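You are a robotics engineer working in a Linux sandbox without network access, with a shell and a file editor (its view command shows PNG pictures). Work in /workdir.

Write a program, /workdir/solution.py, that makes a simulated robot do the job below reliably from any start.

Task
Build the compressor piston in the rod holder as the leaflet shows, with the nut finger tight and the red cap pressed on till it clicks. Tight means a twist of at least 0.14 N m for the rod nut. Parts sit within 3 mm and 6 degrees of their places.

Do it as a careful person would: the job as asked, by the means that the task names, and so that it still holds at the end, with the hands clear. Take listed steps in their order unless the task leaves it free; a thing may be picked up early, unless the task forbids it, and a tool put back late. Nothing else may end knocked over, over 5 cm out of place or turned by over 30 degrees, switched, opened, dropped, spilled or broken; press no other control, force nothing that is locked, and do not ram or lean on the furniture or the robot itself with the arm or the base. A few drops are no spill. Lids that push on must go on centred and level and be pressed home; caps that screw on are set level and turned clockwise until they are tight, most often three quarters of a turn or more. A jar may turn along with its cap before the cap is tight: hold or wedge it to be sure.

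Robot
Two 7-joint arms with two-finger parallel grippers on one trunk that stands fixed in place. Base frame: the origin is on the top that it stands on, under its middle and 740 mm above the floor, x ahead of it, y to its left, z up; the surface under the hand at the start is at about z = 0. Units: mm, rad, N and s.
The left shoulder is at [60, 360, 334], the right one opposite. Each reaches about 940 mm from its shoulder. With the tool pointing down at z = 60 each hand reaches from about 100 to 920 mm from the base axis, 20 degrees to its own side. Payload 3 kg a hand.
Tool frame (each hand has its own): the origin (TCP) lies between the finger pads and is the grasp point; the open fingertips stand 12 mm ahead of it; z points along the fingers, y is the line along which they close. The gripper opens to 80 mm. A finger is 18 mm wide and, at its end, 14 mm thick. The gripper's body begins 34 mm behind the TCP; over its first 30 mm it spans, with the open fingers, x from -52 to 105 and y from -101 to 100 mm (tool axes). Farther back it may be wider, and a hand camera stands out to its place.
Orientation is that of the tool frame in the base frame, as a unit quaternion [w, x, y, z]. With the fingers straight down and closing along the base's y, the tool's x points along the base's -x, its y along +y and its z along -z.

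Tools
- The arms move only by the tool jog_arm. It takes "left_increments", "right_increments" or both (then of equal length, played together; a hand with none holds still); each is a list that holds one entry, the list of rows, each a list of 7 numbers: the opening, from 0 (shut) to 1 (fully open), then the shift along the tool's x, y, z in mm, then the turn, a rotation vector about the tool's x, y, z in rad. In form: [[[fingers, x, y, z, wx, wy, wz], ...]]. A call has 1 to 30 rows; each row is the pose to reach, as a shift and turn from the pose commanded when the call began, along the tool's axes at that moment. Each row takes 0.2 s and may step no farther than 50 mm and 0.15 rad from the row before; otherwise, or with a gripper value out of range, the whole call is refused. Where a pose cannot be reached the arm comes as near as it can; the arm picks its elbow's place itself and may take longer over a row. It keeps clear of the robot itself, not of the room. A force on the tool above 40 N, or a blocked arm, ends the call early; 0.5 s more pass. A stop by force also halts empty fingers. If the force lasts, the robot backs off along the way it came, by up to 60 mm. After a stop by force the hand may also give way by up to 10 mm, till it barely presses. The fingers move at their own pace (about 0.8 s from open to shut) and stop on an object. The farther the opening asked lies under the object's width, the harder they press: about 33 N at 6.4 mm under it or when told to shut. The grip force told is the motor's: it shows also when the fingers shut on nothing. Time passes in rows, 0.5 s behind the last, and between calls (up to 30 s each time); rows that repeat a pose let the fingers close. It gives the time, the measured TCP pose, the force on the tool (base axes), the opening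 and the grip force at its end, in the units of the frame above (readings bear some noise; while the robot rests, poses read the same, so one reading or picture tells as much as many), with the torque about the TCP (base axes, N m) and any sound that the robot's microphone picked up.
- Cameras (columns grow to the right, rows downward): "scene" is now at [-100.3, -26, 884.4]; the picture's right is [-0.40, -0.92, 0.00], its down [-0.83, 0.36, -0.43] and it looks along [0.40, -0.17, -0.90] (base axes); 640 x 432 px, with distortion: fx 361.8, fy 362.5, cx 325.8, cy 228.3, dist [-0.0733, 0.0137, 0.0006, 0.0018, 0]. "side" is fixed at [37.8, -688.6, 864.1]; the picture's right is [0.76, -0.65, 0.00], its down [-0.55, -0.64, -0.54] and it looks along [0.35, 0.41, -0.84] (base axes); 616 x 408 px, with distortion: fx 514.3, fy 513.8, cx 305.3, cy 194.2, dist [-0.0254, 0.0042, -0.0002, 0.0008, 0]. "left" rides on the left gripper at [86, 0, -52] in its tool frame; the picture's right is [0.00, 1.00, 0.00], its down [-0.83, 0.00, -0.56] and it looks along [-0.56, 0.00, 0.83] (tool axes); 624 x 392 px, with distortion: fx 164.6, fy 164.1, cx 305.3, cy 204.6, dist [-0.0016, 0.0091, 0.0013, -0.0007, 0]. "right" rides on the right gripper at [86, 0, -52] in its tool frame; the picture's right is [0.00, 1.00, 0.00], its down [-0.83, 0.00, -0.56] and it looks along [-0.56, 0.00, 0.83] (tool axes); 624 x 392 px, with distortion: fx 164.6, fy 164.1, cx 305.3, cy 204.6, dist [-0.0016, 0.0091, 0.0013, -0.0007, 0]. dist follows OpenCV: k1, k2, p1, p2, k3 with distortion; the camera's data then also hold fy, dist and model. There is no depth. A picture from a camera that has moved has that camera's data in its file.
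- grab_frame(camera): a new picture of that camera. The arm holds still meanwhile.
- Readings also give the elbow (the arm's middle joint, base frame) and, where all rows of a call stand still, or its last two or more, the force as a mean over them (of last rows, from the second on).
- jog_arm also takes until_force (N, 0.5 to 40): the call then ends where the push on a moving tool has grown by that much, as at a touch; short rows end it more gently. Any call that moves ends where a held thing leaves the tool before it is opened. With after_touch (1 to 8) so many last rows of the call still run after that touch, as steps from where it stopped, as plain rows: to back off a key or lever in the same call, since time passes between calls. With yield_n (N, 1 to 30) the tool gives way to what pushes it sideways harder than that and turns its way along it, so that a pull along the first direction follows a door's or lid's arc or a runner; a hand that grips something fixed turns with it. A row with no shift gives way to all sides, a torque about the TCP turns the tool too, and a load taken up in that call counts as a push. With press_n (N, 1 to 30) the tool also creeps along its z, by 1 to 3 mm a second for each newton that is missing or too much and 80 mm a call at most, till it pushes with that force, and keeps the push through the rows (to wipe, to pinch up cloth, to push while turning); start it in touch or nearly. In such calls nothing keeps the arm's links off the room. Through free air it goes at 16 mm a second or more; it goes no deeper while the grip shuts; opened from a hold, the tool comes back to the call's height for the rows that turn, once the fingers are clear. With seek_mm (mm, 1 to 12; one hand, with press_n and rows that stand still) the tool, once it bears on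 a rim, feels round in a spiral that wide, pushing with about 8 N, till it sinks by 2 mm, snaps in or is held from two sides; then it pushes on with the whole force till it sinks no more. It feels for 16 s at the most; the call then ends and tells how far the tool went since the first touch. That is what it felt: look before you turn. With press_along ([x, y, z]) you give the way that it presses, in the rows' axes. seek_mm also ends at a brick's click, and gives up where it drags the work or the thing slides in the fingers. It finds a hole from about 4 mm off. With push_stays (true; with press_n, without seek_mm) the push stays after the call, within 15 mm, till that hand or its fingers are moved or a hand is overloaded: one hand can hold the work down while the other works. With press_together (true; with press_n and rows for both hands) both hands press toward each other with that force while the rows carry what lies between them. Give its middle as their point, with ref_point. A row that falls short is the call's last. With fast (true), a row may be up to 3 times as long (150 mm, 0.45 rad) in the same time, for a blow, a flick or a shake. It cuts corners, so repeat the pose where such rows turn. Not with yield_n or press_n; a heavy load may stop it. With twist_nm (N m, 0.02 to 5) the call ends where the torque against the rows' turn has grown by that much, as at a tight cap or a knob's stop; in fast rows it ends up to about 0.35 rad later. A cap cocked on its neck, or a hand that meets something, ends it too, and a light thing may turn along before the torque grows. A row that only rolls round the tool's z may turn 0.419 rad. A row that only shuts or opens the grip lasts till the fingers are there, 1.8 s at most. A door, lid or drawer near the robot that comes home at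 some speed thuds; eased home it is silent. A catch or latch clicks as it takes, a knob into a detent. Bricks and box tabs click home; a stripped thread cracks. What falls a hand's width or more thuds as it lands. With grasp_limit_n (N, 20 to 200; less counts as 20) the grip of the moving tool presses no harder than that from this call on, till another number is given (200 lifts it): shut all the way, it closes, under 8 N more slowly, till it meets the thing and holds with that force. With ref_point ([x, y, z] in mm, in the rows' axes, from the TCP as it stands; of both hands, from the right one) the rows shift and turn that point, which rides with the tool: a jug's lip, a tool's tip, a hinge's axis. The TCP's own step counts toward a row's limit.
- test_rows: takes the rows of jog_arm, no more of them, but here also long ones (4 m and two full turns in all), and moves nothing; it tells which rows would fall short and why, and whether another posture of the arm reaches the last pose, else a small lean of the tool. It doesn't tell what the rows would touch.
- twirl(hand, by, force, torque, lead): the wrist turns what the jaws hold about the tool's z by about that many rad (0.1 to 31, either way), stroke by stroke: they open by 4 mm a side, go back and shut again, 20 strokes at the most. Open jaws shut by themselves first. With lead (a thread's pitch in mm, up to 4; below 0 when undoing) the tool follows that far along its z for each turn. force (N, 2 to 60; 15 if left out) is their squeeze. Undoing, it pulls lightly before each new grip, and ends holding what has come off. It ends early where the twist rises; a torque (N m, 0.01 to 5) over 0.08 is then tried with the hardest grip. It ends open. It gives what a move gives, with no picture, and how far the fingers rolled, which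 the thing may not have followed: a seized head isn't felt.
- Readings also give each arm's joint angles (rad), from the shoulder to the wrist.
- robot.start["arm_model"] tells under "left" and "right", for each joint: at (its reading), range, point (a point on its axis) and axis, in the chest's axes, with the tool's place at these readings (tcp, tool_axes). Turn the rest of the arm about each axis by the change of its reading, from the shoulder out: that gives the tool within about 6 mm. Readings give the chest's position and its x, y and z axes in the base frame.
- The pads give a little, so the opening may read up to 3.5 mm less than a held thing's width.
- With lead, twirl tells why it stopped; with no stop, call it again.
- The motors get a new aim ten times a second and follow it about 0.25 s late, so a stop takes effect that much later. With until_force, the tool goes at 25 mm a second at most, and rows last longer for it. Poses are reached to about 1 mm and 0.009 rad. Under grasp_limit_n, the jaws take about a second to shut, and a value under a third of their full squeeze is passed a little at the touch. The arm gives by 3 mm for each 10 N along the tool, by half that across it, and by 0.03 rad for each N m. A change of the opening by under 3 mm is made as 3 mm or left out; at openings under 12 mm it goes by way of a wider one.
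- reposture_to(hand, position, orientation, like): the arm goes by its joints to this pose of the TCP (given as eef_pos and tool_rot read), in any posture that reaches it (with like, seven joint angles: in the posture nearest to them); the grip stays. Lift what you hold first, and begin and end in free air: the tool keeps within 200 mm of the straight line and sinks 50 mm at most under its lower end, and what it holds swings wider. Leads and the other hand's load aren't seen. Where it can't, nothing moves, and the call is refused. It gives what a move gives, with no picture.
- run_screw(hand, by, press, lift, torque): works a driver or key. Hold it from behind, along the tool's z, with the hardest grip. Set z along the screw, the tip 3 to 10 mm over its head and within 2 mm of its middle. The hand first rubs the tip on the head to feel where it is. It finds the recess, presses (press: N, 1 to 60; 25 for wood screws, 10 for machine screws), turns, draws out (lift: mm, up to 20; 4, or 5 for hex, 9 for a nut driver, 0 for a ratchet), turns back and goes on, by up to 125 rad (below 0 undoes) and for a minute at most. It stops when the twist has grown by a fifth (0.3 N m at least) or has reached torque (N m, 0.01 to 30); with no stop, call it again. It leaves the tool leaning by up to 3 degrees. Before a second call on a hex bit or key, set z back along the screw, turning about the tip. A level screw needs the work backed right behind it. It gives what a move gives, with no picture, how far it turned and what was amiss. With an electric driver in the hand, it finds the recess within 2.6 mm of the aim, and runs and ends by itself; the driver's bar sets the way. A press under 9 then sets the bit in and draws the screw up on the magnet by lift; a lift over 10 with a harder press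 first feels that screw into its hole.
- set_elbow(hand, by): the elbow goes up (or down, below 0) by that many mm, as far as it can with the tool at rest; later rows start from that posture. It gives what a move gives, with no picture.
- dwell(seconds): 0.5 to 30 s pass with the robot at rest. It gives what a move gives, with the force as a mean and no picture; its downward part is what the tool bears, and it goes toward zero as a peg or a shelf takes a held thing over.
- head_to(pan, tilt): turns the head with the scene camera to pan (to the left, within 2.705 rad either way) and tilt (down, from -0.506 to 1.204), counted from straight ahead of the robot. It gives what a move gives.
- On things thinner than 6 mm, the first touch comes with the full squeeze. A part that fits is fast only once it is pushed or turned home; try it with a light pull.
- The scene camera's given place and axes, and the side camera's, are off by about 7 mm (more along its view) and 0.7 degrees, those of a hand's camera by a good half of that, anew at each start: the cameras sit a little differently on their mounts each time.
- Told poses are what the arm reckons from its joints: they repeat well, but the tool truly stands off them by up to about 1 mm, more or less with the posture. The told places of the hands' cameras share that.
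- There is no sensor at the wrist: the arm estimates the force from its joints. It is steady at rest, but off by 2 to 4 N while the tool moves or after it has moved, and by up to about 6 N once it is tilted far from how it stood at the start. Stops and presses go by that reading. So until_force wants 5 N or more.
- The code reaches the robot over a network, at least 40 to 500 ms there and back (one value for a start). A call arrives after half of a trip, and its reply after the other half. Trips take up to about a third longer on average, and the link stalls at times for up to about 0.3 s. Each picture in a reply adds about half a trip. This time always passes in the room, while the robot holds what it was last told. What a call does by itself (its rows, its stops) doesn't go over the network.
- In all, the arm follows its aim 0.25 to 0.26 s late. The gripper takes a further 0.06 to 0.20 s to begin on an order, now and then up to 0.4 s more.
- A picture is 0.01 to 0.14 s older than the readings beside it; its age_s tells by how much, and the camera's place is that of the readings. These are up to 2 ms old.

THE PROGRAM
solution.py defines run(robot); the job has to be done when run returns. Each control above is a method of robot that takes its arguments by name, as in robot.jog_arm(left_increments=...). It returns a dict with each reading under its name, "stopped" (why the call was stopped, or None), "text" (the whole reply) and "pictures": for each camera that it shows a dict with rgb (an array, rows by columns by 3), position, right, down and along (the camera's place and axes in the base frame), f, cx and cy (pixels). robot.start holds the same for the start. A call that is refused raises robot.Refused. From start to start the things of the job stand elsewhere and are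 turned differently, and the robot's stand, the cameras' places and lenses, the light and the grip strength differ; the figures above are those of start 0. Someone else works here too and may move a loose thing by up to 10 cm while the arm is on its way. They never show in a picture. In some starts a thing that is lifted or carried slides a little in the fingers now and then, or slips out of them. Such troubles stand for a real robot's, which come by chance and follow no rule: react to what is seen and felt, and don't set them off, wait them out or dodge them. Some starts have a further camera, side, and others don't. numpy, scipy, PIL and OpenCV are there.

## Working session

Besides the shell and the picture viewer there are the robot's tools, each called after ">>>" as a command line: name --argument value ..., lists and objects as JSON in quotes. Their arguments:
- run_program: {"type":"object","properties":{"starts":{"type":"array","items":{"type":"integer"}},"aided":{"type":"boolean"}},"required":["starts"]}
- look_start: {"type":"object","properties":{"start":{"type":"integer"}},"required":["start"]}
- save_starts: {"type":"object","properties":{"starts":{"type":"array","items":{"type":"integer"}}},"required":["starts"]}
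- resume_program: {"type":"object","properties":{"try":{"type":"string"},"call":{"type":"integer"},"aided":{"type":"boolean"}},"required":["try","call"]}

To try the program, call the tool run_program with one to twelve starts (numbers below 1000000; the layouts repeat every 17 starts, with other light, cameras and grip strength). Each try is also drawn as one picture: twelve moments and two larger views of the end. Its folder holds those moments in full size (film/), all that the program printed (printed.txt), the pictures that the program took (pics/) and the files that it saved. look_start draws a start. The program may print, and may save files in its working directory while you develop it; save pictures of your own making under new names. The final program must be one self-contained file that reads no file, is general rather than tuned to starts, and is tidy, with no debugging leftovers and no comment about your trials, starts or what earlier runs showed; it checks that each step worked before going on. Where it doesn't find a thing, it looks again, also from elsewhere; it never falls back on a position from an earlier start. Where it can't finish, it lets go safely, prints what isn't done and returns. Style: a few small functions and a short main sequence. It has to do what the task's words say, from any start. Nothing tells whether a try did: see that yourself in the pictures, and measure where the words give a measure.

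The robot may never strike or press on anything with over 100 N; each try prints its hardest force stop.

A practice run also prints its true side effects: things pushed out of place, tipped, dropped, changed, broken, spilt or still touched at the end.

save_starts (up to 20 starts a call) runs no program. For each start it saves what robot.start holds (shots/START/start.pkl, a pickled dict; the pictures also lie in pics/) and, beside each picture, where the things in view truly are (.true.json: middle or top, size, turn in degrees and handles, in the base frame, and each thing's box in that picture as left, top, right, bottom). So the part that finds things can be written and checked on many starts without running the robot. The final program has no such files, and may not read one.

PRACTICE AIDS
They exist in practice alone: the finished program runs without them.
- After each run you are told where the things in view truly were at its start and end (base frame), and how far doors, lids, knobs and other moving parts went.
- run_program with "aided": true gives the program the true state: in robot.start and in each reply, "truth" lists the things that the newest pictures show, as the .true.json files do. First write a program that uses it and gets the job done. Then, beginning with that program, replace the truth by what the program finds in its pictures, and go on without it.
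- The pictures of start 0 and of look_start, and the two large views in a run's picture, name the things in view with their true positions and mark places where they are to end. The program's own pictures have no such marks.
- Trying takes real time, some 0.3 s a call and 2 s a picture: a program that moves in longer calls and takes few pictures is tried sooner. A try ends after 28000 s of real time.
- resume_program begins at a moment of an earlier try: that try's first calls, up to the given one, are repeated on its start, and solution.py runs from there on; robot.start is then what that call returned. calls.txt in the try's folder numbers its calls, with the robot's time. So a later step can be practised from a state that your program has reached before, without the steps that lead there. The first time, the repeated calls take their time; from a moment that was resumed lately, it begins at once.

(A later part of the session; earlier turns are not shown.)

View /workdir/runs/040_start143/film.png

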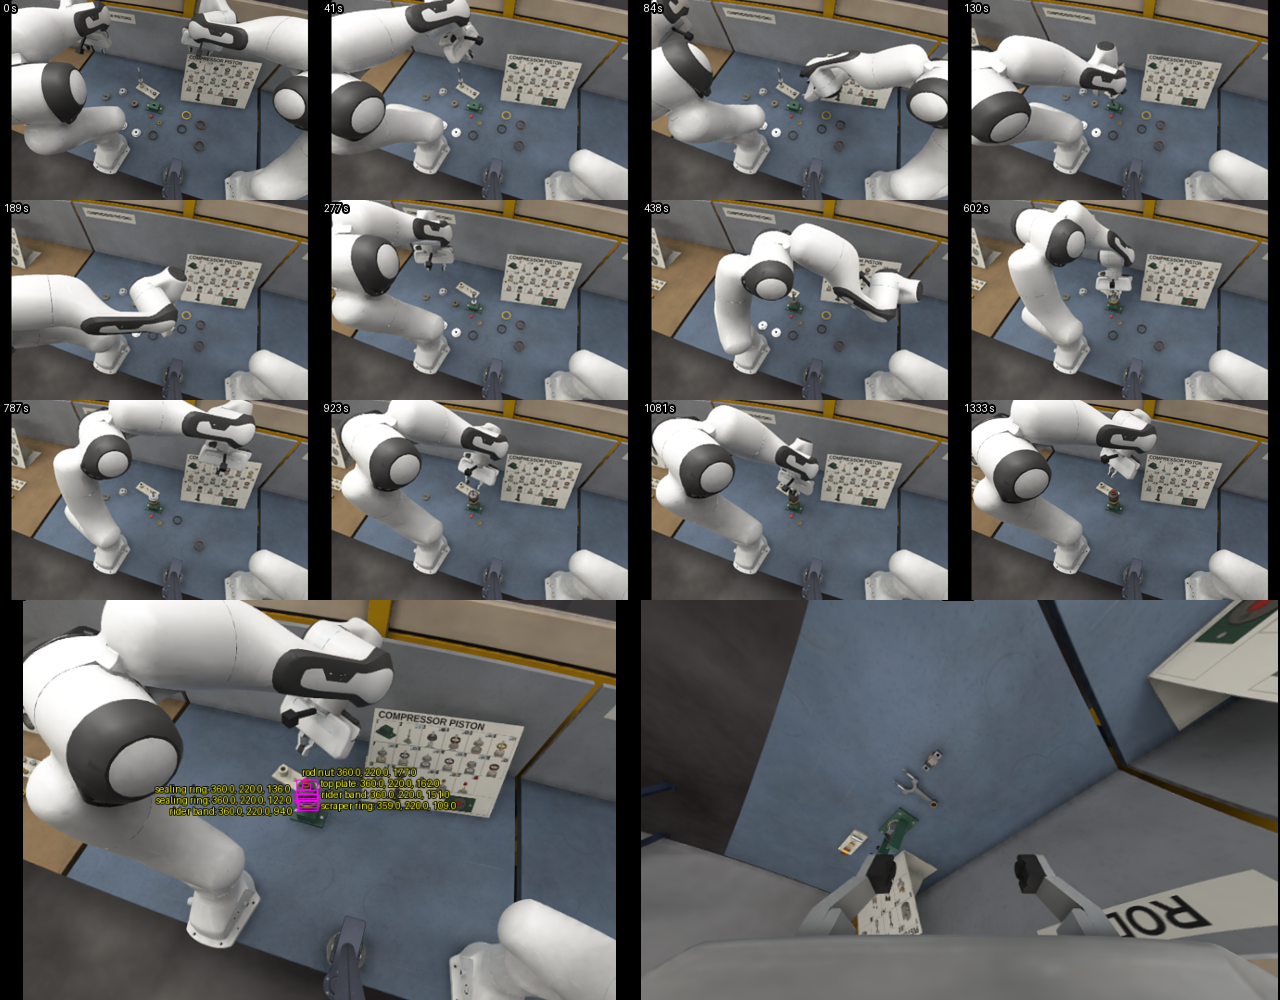

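```bash
cd /workdir; cp solution.py dev/old/v40_solution.py; mkdir -p dev/old/v40; cp dev/s?_*.py dev/old/v40/; for r in runs/040*; do echo == $r; dev/lg ${r#runs/} | grep -E "TROUBLE|inspect|drag|width=None|leans=\(0, 0.25" | cut -c1-125; done
```

```text
== runs/040_start127
TROUBLE the arm stopped: the held thing left the tool
  inspect sealing ring [372.0, 260.0] [362.85, 269.27, 27.03, 4.75, 1.31] 0.05 -82.39
  inspect sealing ring [260.0, 24.0] [259.69, 22.33, 0.0, 4.49, 0.0] 0.56 98.46
TROUBLE the arm stopped: the held thing left the tool
  inspect ring carrier [152.0, 504.0] [148.85, 501.8, 0.0, 6.06, 0.0] 0.56 120.26
  inspect sealing ring [362.0, 172.0] [363.26, 152.55, 27.35, 1.57, 1.36] 0.26 -11.52
  inspect sealing ring [372.0, 258.0] [364.62, 270.71, 26.66, 4.15, 1.26] 0.1 -54.45
  inspect sealing ring [328.0, 72.0] [329.15, 71.26, 0.0, 2.08, 0.0] 0.58 105.29
TROUBLE the arm stopped: the held thing left the tool
  inspect nut [378.0, 60.0] [379.04, 59.26, 0.0, 0.29, 0.0] 0.49 35.67
== runs/040_start128
  grasp right Hold(leans=(0, 0.25, 0.5, -0.25, -0.45), point=(-8, 0, 11), height=13, opening=66, width=45.1) [2.01, 0.0, 0.0]
TROUBLE the hand met something on its way down
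  inspect band carrier [308.0, 354.0] [308.38, 354.15, 0.0, 5.08, 0.0] 0.54 114.92
== runs/040_start129
== runs/040_start130
TROUBLE the arm stopped: the held thing left the tool
  inspect nut [560.0, 232.0] [548.94, 240.52, 9.08, 5.06, 1.27] 0.05 -32.23
  inspect nut [536.0, 292.0] [538.44, 294.18, 4.93, 3.16, 0.55] 0.07 -36.96
  inspect nut [298.0, 114.0] [298.3, 114.56, 0.0, 3.88, 0.0] 0.55 45.03
== runs/040_start131
  grasp right Hold(leans=(0, 0.25, 0.5, -0.25, -0.45), point=(-8, 0, 11), height=13, opening=66, width=45.1) [3.4, 0.0, 0.0]
TROUBLE it is not where it was
  inspect bottom plate [186.0, -114.0] [185.32, -116.22, 0.0, 5.1, 0.0] 0.52 92.8
== runs/040_start132
TROUBLE the arm stopped: the held thing left the tool
  inspect top plate [360.0, 326.0] [358.91, 328.0, 0.0, 2.41, 0.0] 0.49 67.51
== runs/040_start133
== runs/040_start134
== runs/040_start135
TROUBLE it is not where it was
  inspect bottom plate [424.0, 328.0] [422.77, 329.66, 0.0, 1.53, 0.0] 0.54 97.61
TROUBLE the arm stopped: the held thing left the tool
  inspect ring carrier [264.0, 390.0] [268.95, 392.46, 0.0, 0.28, 0.0] 0.6 135.21
== runs/040_start143
TROUBLE the arm stopped: the held thing left the tool
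  inspect bottom plate [174.0, 256.0] [168.67, 266.56, 20.0, 2.1, 3.14] 0.23 -18.16
  inspect bottom plate [192.0, 374.0] [186.58, 365.23, 0.0, -0.02, 0.0] 0.31 3.41
  inspect bottom plate [350.0, 344.0] [349.81, 346.73, 0.0, 3.38, 0.0] 0.51 86.69
TROUBLE the arm stopped: the held thing left the tool
  inspect bottom plate [358.0, 332.0] [352.37, 342.91, 0.0, 4.55, 0.0] 0.49 80.48
TROUBLE it is not where it was
  inspect rider band [404.0, -108.0] [402.03, -103.27, 0.0, 2.38, 0.0] 0.73 161.88
TROUBLE the arm stopped: the held thing left the tool
  inspect ring carrier [230.0, 530.0] [230.83, 531.68, 0.0, 2.23, 0.0] 0.6 134.94
TROUBLE the arm stopped: the held thing left the tool
  inspect sealing ring [316.0, 54.0] [318.46, 56.05, 0.0, 4.17, 0.0] 0.59 108.76
```

```bash
cd /workdir; sed -i "s/^_CHANCE = .*/_CHANCE = {'rod': 0.15, 'dowel pin': 0.35, 'washer': 0.5, 'nut': 0.5, 'cap': 0.5, None: 0.35}/" dev/inject.py; dev/mk inject
```

```text
1324 solution.py
```

>>> run_program --starts '[136,137,138,139,140,141]' --aided true

```text
start 136: the program ran to its end; ended at 1536 s after 764 calls; force stops 0; side effects: none; picture: runs/041_start136/film.png
truly, at the start (base frame, mm): piston rod middle [528.0, 51.0, 103.0], turned -88.0 degrees; bottom plate middle [250.0, -138.0, 10.0], turned -68.0 degrees; rider band middle [255.0, -507.0, 6.0], turned -111.0 degrees; ring carrier middle [222.0, -47.0, 7.0], turned -96.0 degrees; scraper ring middle [389.0, -435.0, 4.0], turned -71.0 degrees; ring carrier middle [178.0, 35.0, 7.0], turned -78.0 degrees; sealing ring middle [179.0, -260.0, 4.0], turned -81.0 degrees; ring carrier middle [282.0, 39.0, 7.0], turned -114.0 degrees; sealing ring middle [213.0, -360.0, 4.0], turned -95.0 degrees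; band carrier middle [369.0, 21.0, 9.0], turned -79.0 degrees; rider band middle [390.0, -526.0, 6.0], turned -98.0 degrees; dowel pin middle [529.0, 1.0, 21.0], turned -88.0 degrees; dowel pin middle [531.0, -29.0, 21.0], turned -88.0 degrees; top plate middle [336.0, 162.0, 5.0], turned -111.0 degrees; rod washer middle [532.0, -61.0, 20.0], turned -88.0 degrees; rod nut middle [269.0, -215.0, 6.0], turned -104.0 degrees
truly, at the end (base frame, mm): piston rod middle [360.0, -180.0, 103.0], turned -90.0 degrees; bottom plate middle [360.0, -180.0, 90.0], turned -89.0 degrees; rider band middle [360.0, -180.0, 94.0], turned -66.0 degrees; ring carrier middle [360.0, -180.0, 107.0], turned -96.0 degrees; scraper ring middle [360.0, -180.0, 109.0], turned 146.0 degrees; ring carrier middle [360.0, -180.0, 133.0], turned -93.0 degrees; sealing ring middle [359.0, -180.0, 122.0], turned -80.0 degrees; ring carrier middle [360.0, -180.0, 120.0], turned -173.0 degrees; sealing ring middle [360.0, -180.0, 136.0], turned -94.0 degrees; band carrier middle [360.0, -180.0, 149.0], turned -89.0 degrees; rider band middle [360.0, -180.0, 151.0], turned 37.0 degrees; dowel pin middle [360.0, -197.0, 155.0], turned -42.0 degrees; top plate middle [360.0, -180.0, 162.0], turned 91.0 degrees; rod washer middle [359.0, -180.0, 169.0], turned -89.0 degrees; rod nut middle [360.0, -180.0, 177.0], turned -41.0 degrees; thread cap middle [360.0, -180.0, 193.0], turned 50.0 degrees
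bottom plate: it is not where it was
scraper ring: TEST DROP at [ 438. -313.  255.]
ring carrier: TEST DROP at [280. -66. 256.]
band carrier: TEST DROP at [369.  20. 180.]
dowel pin: TEST DROP at [ 416. -131.  254.]
nut: TEST DROP at [ 288. -207.  255.]
The piston is built.
robot time 1536.2 calls 764 cpu 119

start 137: the program ran to its end; ended at 1558 s after 786 calls; force stops 0; side effects: none; picture: runs/041_start137/film.png
truly, at the start (base frame, mm): piston rod middle [481.0, 404.0, 103.0], turned -61.0 degrees; bottom plate middle [251.0, 248.0, 10.0], turned -88.0 degrees; rider band middle [142.0, -72.0, 6.0], turned -95.0 degrees; ring carrier middle [291.0, 350.0, 7.0], turned -61.0 degrees; scraper ring middle [406.0, 19.0, 4.0], turned -87.0 degrees; ring carrier middle [303.0, 433.0, 7.0], turned -93.0 degrees; sealing ring middle [203.0, 141.0, 4.0], turned -66.0 degrees; ring carrier middle [212.0, 501.0, 7.0], turned -78.0 degrees; sealing ring middle [231.0, 21.0, 4.0], turned -83.0 degrees; band carrier middle [384.0, 335.0, 9.0], turned -99.0 degrees; rider band middle [350.0, -76.0, 6.0], turned -99.0 degrees; dowel pin middle [505.0, 360.0, 21.0], turned -61.0 degrees; dowel pin middle [519.0, 334.0, 21.0], turned -61.0 degrees; top plate middle [306.0, 511.0, 5.0], turned -95.0 degrees; rod washer middle [534.0, 306.0, 20.0], turned -61.0 degrees; rod nut middle [357.0, 138.0, 6.0], turned -88.0 degrees
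truly, at the end (base frame, mm): piston rod middle [360.0, 220.0, 103.0], turned -89.0 degrees; bottom plate middle [360.0, 220.0, 90.0], turned 2.0 degrees; rider band middle [360.0, 220.0, 151.0], turned -77.0 degrees; ring carrier middle [360.0, 220.0, 107.0], turned -91.0 degrees; scraper ring middle [361.0, 220.0, 109.0], turned -11.0 degrees; ring carrier middle [360.0, 220.0, 120.0], turned -130.0 degrees; sealing ring middle [360.0, 220.0, 122.0], turned -35.0 degrees; ring carrier middle [360.0, 220.0, 133.0], turned 162.0 degrees; sealing ring middle [360.0, 220.0, 136.0], turned -67.0 degrees; band carrier middle [360.0, 220.0, 149.0], turned -91.0 degrees; rider band middle [360.0, 220.0, 94.0], turned -69.0 degrees; dowel pin middle [360.0, 204.0, 155.0], turned 119.0 degrees; dowel pin middle [360.0, 237.0, 155.0], turned -122.0 degrees; top plate middle [360.0, 220.0, 162.0], turned -89.0 degrees; rod washer middle [360.0, 220.0, 169.0], turned -159.0 degrees; rod nut middle [360.0, 220.0, 177.0], turned -88.0 degrees
ring carrier: TEST DROP at [402. 369. 255.]
ring carrier: the arm stopped: stopped in row 7 (left hand): the held thing left the tool; the commanded pose is now the measured one
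band carrier: the arm stopped: stopped in row 5 (left hand): the held thing left the tool; the commanded pose is now the measured one
top plate: TEST DROP at [308. 512. 255.]
cap: TEST DROP at [412.  97. 216.]
The piston is built.
robot time 1558.3 calls 786 cpu 150

start 138: the program ran to its end; ended at 954 s after 502 calls; force stops 0; side effects: none; picture: runs/041_start138/film.png
truly, at the start (base frame, mm): piston rod middle [523.0, 451.0, 103.0], turned -66.0 degrees; bottom plate middle [380.0, 328.0, 10.0], turned -102.0 degrees; rider band middle [206.0, -77.0, 6.0], turned -112.0 degrees; ring carrier middle [241.0, 226.0, 7.0], turned -102.0 degrees; scraper ring middle [326.0, -24.0, 4.0], turned -79.0 degrees; ring carrier middle [176.0, 441.0, 7.0], turned -83.0 degrees; sealing ring middle [284.0, 139.0, 4.0], turned -86.0 degrees; ring carrier middle [222.0, 529.0, 7.0], turned -73.0 degrees; sealing ring middle [153.0, 35.0, 4.0], turned -103.0 degrees; band carrier middle [358.0, 406.0, 9.0], turned -82.0 degrees; rider band middle [354.0, -129.0, 6.0], turned -109.0 degrees; dowel pin middle [543.0, 405.0, 21.0], turned -66.0 degrees; dowel pin middle [555.0, 378.0, 21.0], turned -66.0 degrees; top plate middle [337.0, 564.0, 5.0], turned -111.0 degrees; rod washer middle [569.0, 348.0, 20.0], turned -66.0 degrees; rod nut middle [344.0, 64.0, 6.0], turned -81.0 degrees
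truly, at the end (base frame, mm): piston rod middle [255.0, 64.0, 13.0], turned 72.0 degrees; bottom plate middle [390.0, 304.0, 10.0], turned -102.0 degrees; rider band middle [206.0, -77.0, 6.0], turned -112.0 degrees; ring carrier middle [241.0, 226.0, 7.0], turned -102.0 degrees; scraper ring middle [326.0, -24.0, 4.0], turned -79.0 degrees; ring carrier middle [176.0, 441.0, 7.0], turned -83.0 degrees; sealing ring middle [283.0, 139.0, 4.0], turned -86.0 degrees; ring carrier middle [222.0, 529.0, 7.0], turned -73.0 degrees; sealing ring middle [153.0, 35.0, 4.0], turned -103.0 degrees; band carrier middle [357.0, 408.0, 9.0], turned -83.0 degrees; rider band middle [354.0, -129.0, 6.0], turned -109.0 degrees; dowel pin middle [543.0, 405.0, 21.0], turned -66.0 degrees; dowel pin middle [555.0, 378.0, 21.0], turned -66.0 degrees; top plate middle [337.0, 564.0, 5.0], turned -111.0 degrees; rod washer middle [569.0, 348.0, 20.0], turned -66.0 degrees; rod nut middle [344.0, 64.0, 6.0], turned -81.0 degrees
rod: TEST DROP at [404. 282. 255.]
rod: it is not between the fingers
Stopped: the rod could not be seated. Not built in: rod, bottom plate, rider band, ring carrier, scraper ring, ring carrier, sealing ring, ring carrier, sealing ring, band carrier, rider band, dowel pin, dowel pin, top plate, washer, nut, cap.
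robot time 954.5 calls 502 cpu 201

start 139: the program ran to its end; ended at 1802 s after 906 calls; force stops 0; side effects: none; picture: runs/041_start139/film.png
truly, at the start (base frame, mm): piston rod middle [573.0, 342.0, 103.0], turned -112.0 degrees; bottom plate middle [429.0, 334.0, 10.0], turned -94.0 degrees; rider band middle [176.0, -87.0, 6.0], turned -86.0 degrees; ring carrier middle [213.0, 223.0, 7.0], turned -100.0 degrees; scraper ring middle [355.0, 27.0, 4.0], turned -103.0 degrees; ring carrier middle [278.0, 309.0, 7.0], turned -56.0 degrees; sealing ring middle [207.0, 143.0, 4.0], turned -79.0 degrees; ring carrier middle [202.0, 545.0, 7.0], turned -105.0 degrees; sealing ring middle [211.0, 11.0, 4.0], turned -109.0 degrees; band carrier middle [350.0, 423.0, 9.0], turned -116.0 degrees; rider band middle [259.0, -76.0, 6.0], turned -86.0 degrees; dowel pin middle [554.0, 296.0, 21.0], turned -112.0 degrees; dowel pin middle [543.0, 268.0, 21.0], turned -112.0 degrees; top plate middle [463.0, 513.0, 5.0], turned -80.0 degrees; rod washer middle [531.0, 238.0, 20.0], turned -112.0 degrees; rod nut middle [393.0, 136.0, 6.0], turned -87.0 degrees
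truly, at the end (base frame, mm): piston rod middle [360.0, 220.0, 103.0], turned -91.0 degrees; bottom plate middle [360.0, 220.0, 90.0], turned -140.0 degrees; rider band middle [360.0, 220.0, 151.0], turned -85.0 degrees; ring carrier middle [360.0, 220.0, 120.0], turned 89.0 degrees; scraper ring middle [360.0, 220.0, 109.0], turned -75.0 degrees; ring carrier middle [360.0, 220.0, 107.0], turned -134.0 degrees; sealing ring middle [360.0, 220.0, 122.0], turned 10.0 degrees; ring carrier middle [360.0, 220.0, 133.0], turned 178.0 degrees; sealing ring middle [360.0, 220.0, 136.0], turned -112.0 degrees; band carrier middle [360.0, 220.0, 149.0], turned -89.0 degrees; rider band middle [360.0, 220.0, 94.0], turned -72.0 degrees; dowel pin middle [359.0, 236.0, 155.0], turned -158.0 degrees; dowel pin middle [360.0, 204.0, 155.0], turned -83.0 degrees; top plate middle [360.0, 220.0, 162.0], turned -89.0 degrees; rod washer middle [360.0, 220.0, 169.0], turned -163.0 degrees; rod nut middle [360.0, 220.0, 177.0], turned -115.0 degrees
ring carrier: it is not where it was
sealing ring: TEST DROP at [292. 187. 255.]
sealing ring: TEST DROP at [304. 128. 256.]
band carrier: TEST DROP at [350. 424. 217.]
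rider band: TEST DROP at [250. -12. 255.]
dowel pin: TEST DROP at [542. 273. 184.]
top plate: TEST DROP at [445. 406. 255.]
The piston is built.
robot time 1801.5 calls 906 cpu 173

start 140: the program ran to its end; ended at 476 s after 248 calls; force stops 0; side effects: cp carrier0 is still touched; picture: runs/041_start140/film.png
truly, at the start (base frame, mm): piston rod middle [505.0, 419.0, 103.0], turned -102.0 degrees; bottom plate middle [381.0, 336.0, 10.0], turned -83.0 degrees; rider band middle [259.0, -97.0, 6.0], turned -91.0 degrees; ring carrier middle [289.0, 313.0, 7.0], turned -95.0 degrees; scraper ring middle [396.0, 20.0, 4.0], turned -100.0 degrees; ring carrier middle [245.0, 399.0, 7.0], turned -95.0 degrees; sealing ring middle [201.0, 202.0, 4.0], turned -64.0 degrees; ring carrier middle [182.0, 544.0, 7.0], turned -114.0 degrees; sealing ring middle [211.0, 30.0, 4.0], turned -124.0 degrees; band carrier middle [400.0, 453.0, 9.0], turned -88.0 degrees; rider band middle [368.0, -97.0, 6.0], turned -88.0 degrees; dowel pin middle [494.0, 370.0, 21.0], turned -102.0 degrees; dowel pin middle [488.0, 341.0, 21.0], turned -102.0 degrees; top plate middle [298.0, 500.0, 5.0], turned -121.0 degrees; rod washer middle [481.0, 310.0, 20.0], turned -102.0 degrees; rod nut middle [330.0, 117.0, 6.0], turned -101.0 degrees
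truly, at the end (base frame, mm): piston rod middle [360.0, 220.0, 103.0], turned -90.0 degrees; bottom plate middle [360.0, 220.0, 90.0], turned -128.0 degrees; rider band middle [259.0, -97.0, 6.0], turned -91.0 degrees; ring carrier middle [495.0, 272.0, 416.0], turned 134.0 degrees; scraper ring middle [396.0, 20.0, 4.0], turned -100.0 degrees; ring carrier middle [245.0, 399.0, 7.0], turned -95.0 degrees; sealing ring middle [201.0, 202.0, 4.0], turned -64.0 degrees; ring carrier middle [182.0, 544.0, 7.0], turned -114.0 degrees; sealing ring middle [211.0, 30.0, 4.0], turned -124.0 degrees; band carrier middle [400.0, 453.0, 9.0], turned -88.0 degrees; rider band middle [360.0, 220.0, 94.0], turned 17.0 degrees; dowel pin middle [494.0, 371.0, 21.0], turned -102.0 degrees; dowel pin middle [488.0, 341.0, 21.0], turned -102.0 degrees; top plate middle [298.0, 500.0, 5.0], turned -121.0 degrees; rod washer middle [481.0, 310.0, 20.0], turned -102.0 degrees; rod nut middle [330.0, 117.0, 6.0], turned -101.0 degrees
ring carrier: TEST DROP at [314. 281. 255.]
ring carrier: the hand finds no way there
ring carrier: the hand finds no way there
ring carrier: the hand finds no way there
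ring carrier: the hand finds no way there
ring carrier: the hand finds no way there
ring carrier: the hand finds no way there
ring carrier: the hand finds no way there
ring carrier: the hand finds no way there
ring carrier: the hand finds no way there
Stopped: the hand finds no way there. Not built in: ring carrier, scraper ring, ring carrier, sealing ring, ring carrier, sealing ring, band carrier, rider band, dowel pin, dowel pin, top plate, washer, nut, cap.
robot time 475.6 calls 248 cpu 81

start 141: the program ran to its end; ended at 1598 s after 758 calls; force stops 1, the hardest at 40 N; side effects: none; picture: runs/041_start141/film.png
truly, at the start (base frame, mm): piston rod middle [518.0, 31.0, 103.0], turned -98.0 degrees; bottom plate middle [218.0, -186.0, 10.0], turned -116.0 degrees; rider band middle [234.0, -510.0, 6.0], turned -72.0 degrees; ring carrier middle [186.0, -47.0, 7.0], turned -87.0 degrees; scraper ring middle [335.0, -392.0, 4.0], turned -62.0 degrees; ring carrier middle [248.0, 27.0, 7.0], turned -96.0 degrees; sealing ring middle [215.0, -302.0, 4.0], turned -79.0 degrees; ring carrier middle [213.0, 122.0, 7.0], turned -97.0 degrees; sealing ring middle [213.0, -426.0, 4.0], turned -96.0 degrees; band carrier middle [324.0, 33.0, 9.0], turned -100.0 degrees; rider band middle [414.0, -497.0, 6.0], turned -123.0 degrees; dowel pin middle [512.0, -19.0, 21.0], turned -98.0 degrees; dowel pin middle [508.0, -48.0, 21.0], turned -98.0 degrees; top plate middle [407.0, 136.0, 5.0], turned -114.0 degrees; rod washer middle [504.0, -80.0, 20.0], turned -98.0 degrees; rod nut middle [388.0, -272.0, 6.0], turned -89.0 degrees
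truly, at the end (base frame, mm): piston rod middle [360.0, -180.0, 103.0], turned -90.0 degrees; bottom plate middle [360.0, -180.0, 90.0], turned -146.0 degrees; rider band middle [234.0, -510.0, 6.0], turned -72.0 degrees; ring carrier middle [360.0, -180.0, 107.0], turned -88.0 degrees; scraper ring middle [360.0, -179.0, 109.0], turned -75.0 degrees; ring carrier middle [360.0, -180.0, 120.0], turned -126.0 degrees; sealing ring middle [361.0, -180.0, 123.0], turned -65.0 degrees; ring carrier middle [360.0, -180.0, 134.0], turned -97.0 degrees; sealing ring middle [448.0, -283.0, 4.0], turned 8.0 degrees; band carrier middle [324.0, 33.0, 9.0], turned -100.0 degrees; rider band middle [361.0, -180.0, 94.0], turned 42.0 degrees; dowel pin middle [512.0, -19.0, 21.0], turned -97.0 degrees; dowel pin middle [508.0, -48.0, 21.0], turned -97.0 degrees; top plate middle [407.0, 136.0, 5.0], turned -114.0 degrees; rod washer middle [504.0, -80.0, 20.0], turned -97.0 degrees; rod nut middle [388.0, -272.0, 6.0], turned -89.0 degrees
scraper ring: TEST DROP at [ 335. -394.  176.]
ring carrier: TEST DROP at [213. 122. 218.]
sealing ring: TEST DROP at [ 214. -425.  255.]
sealing ring: the arm stopped: stopped in row 6 (right hand): the held thing left the tool; the commanded pose is now the measured one
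sealing ring: the arm stopped: stopped in row 6 (right hand): the held thing left the tool; the commanded pose is now the measured one
sealing ring: the arm stopped: stopped in row 2 (right hand): the force on the tool passed its limit at 40 N (the readings are from after the stop); the commanded pose is now the measured one
sealing ring: neither hand could take it where it lay
sealing ring: neither hand could take it where it lay
sealing ring: neither hand could take it where it lay
sealing ring: neither hand could take it where it lay
sealing ring: neither hand could take it where it lay
sealing ring: neither hand could take it where it lay
Stopped: the sealing ring could not be seated. Not built in: sealing ring, band carrier, rider band, dowel pin, dowel pin, top plate, washer, nut, cap.
robot time 1597.5 calls 758 cpu 250
```

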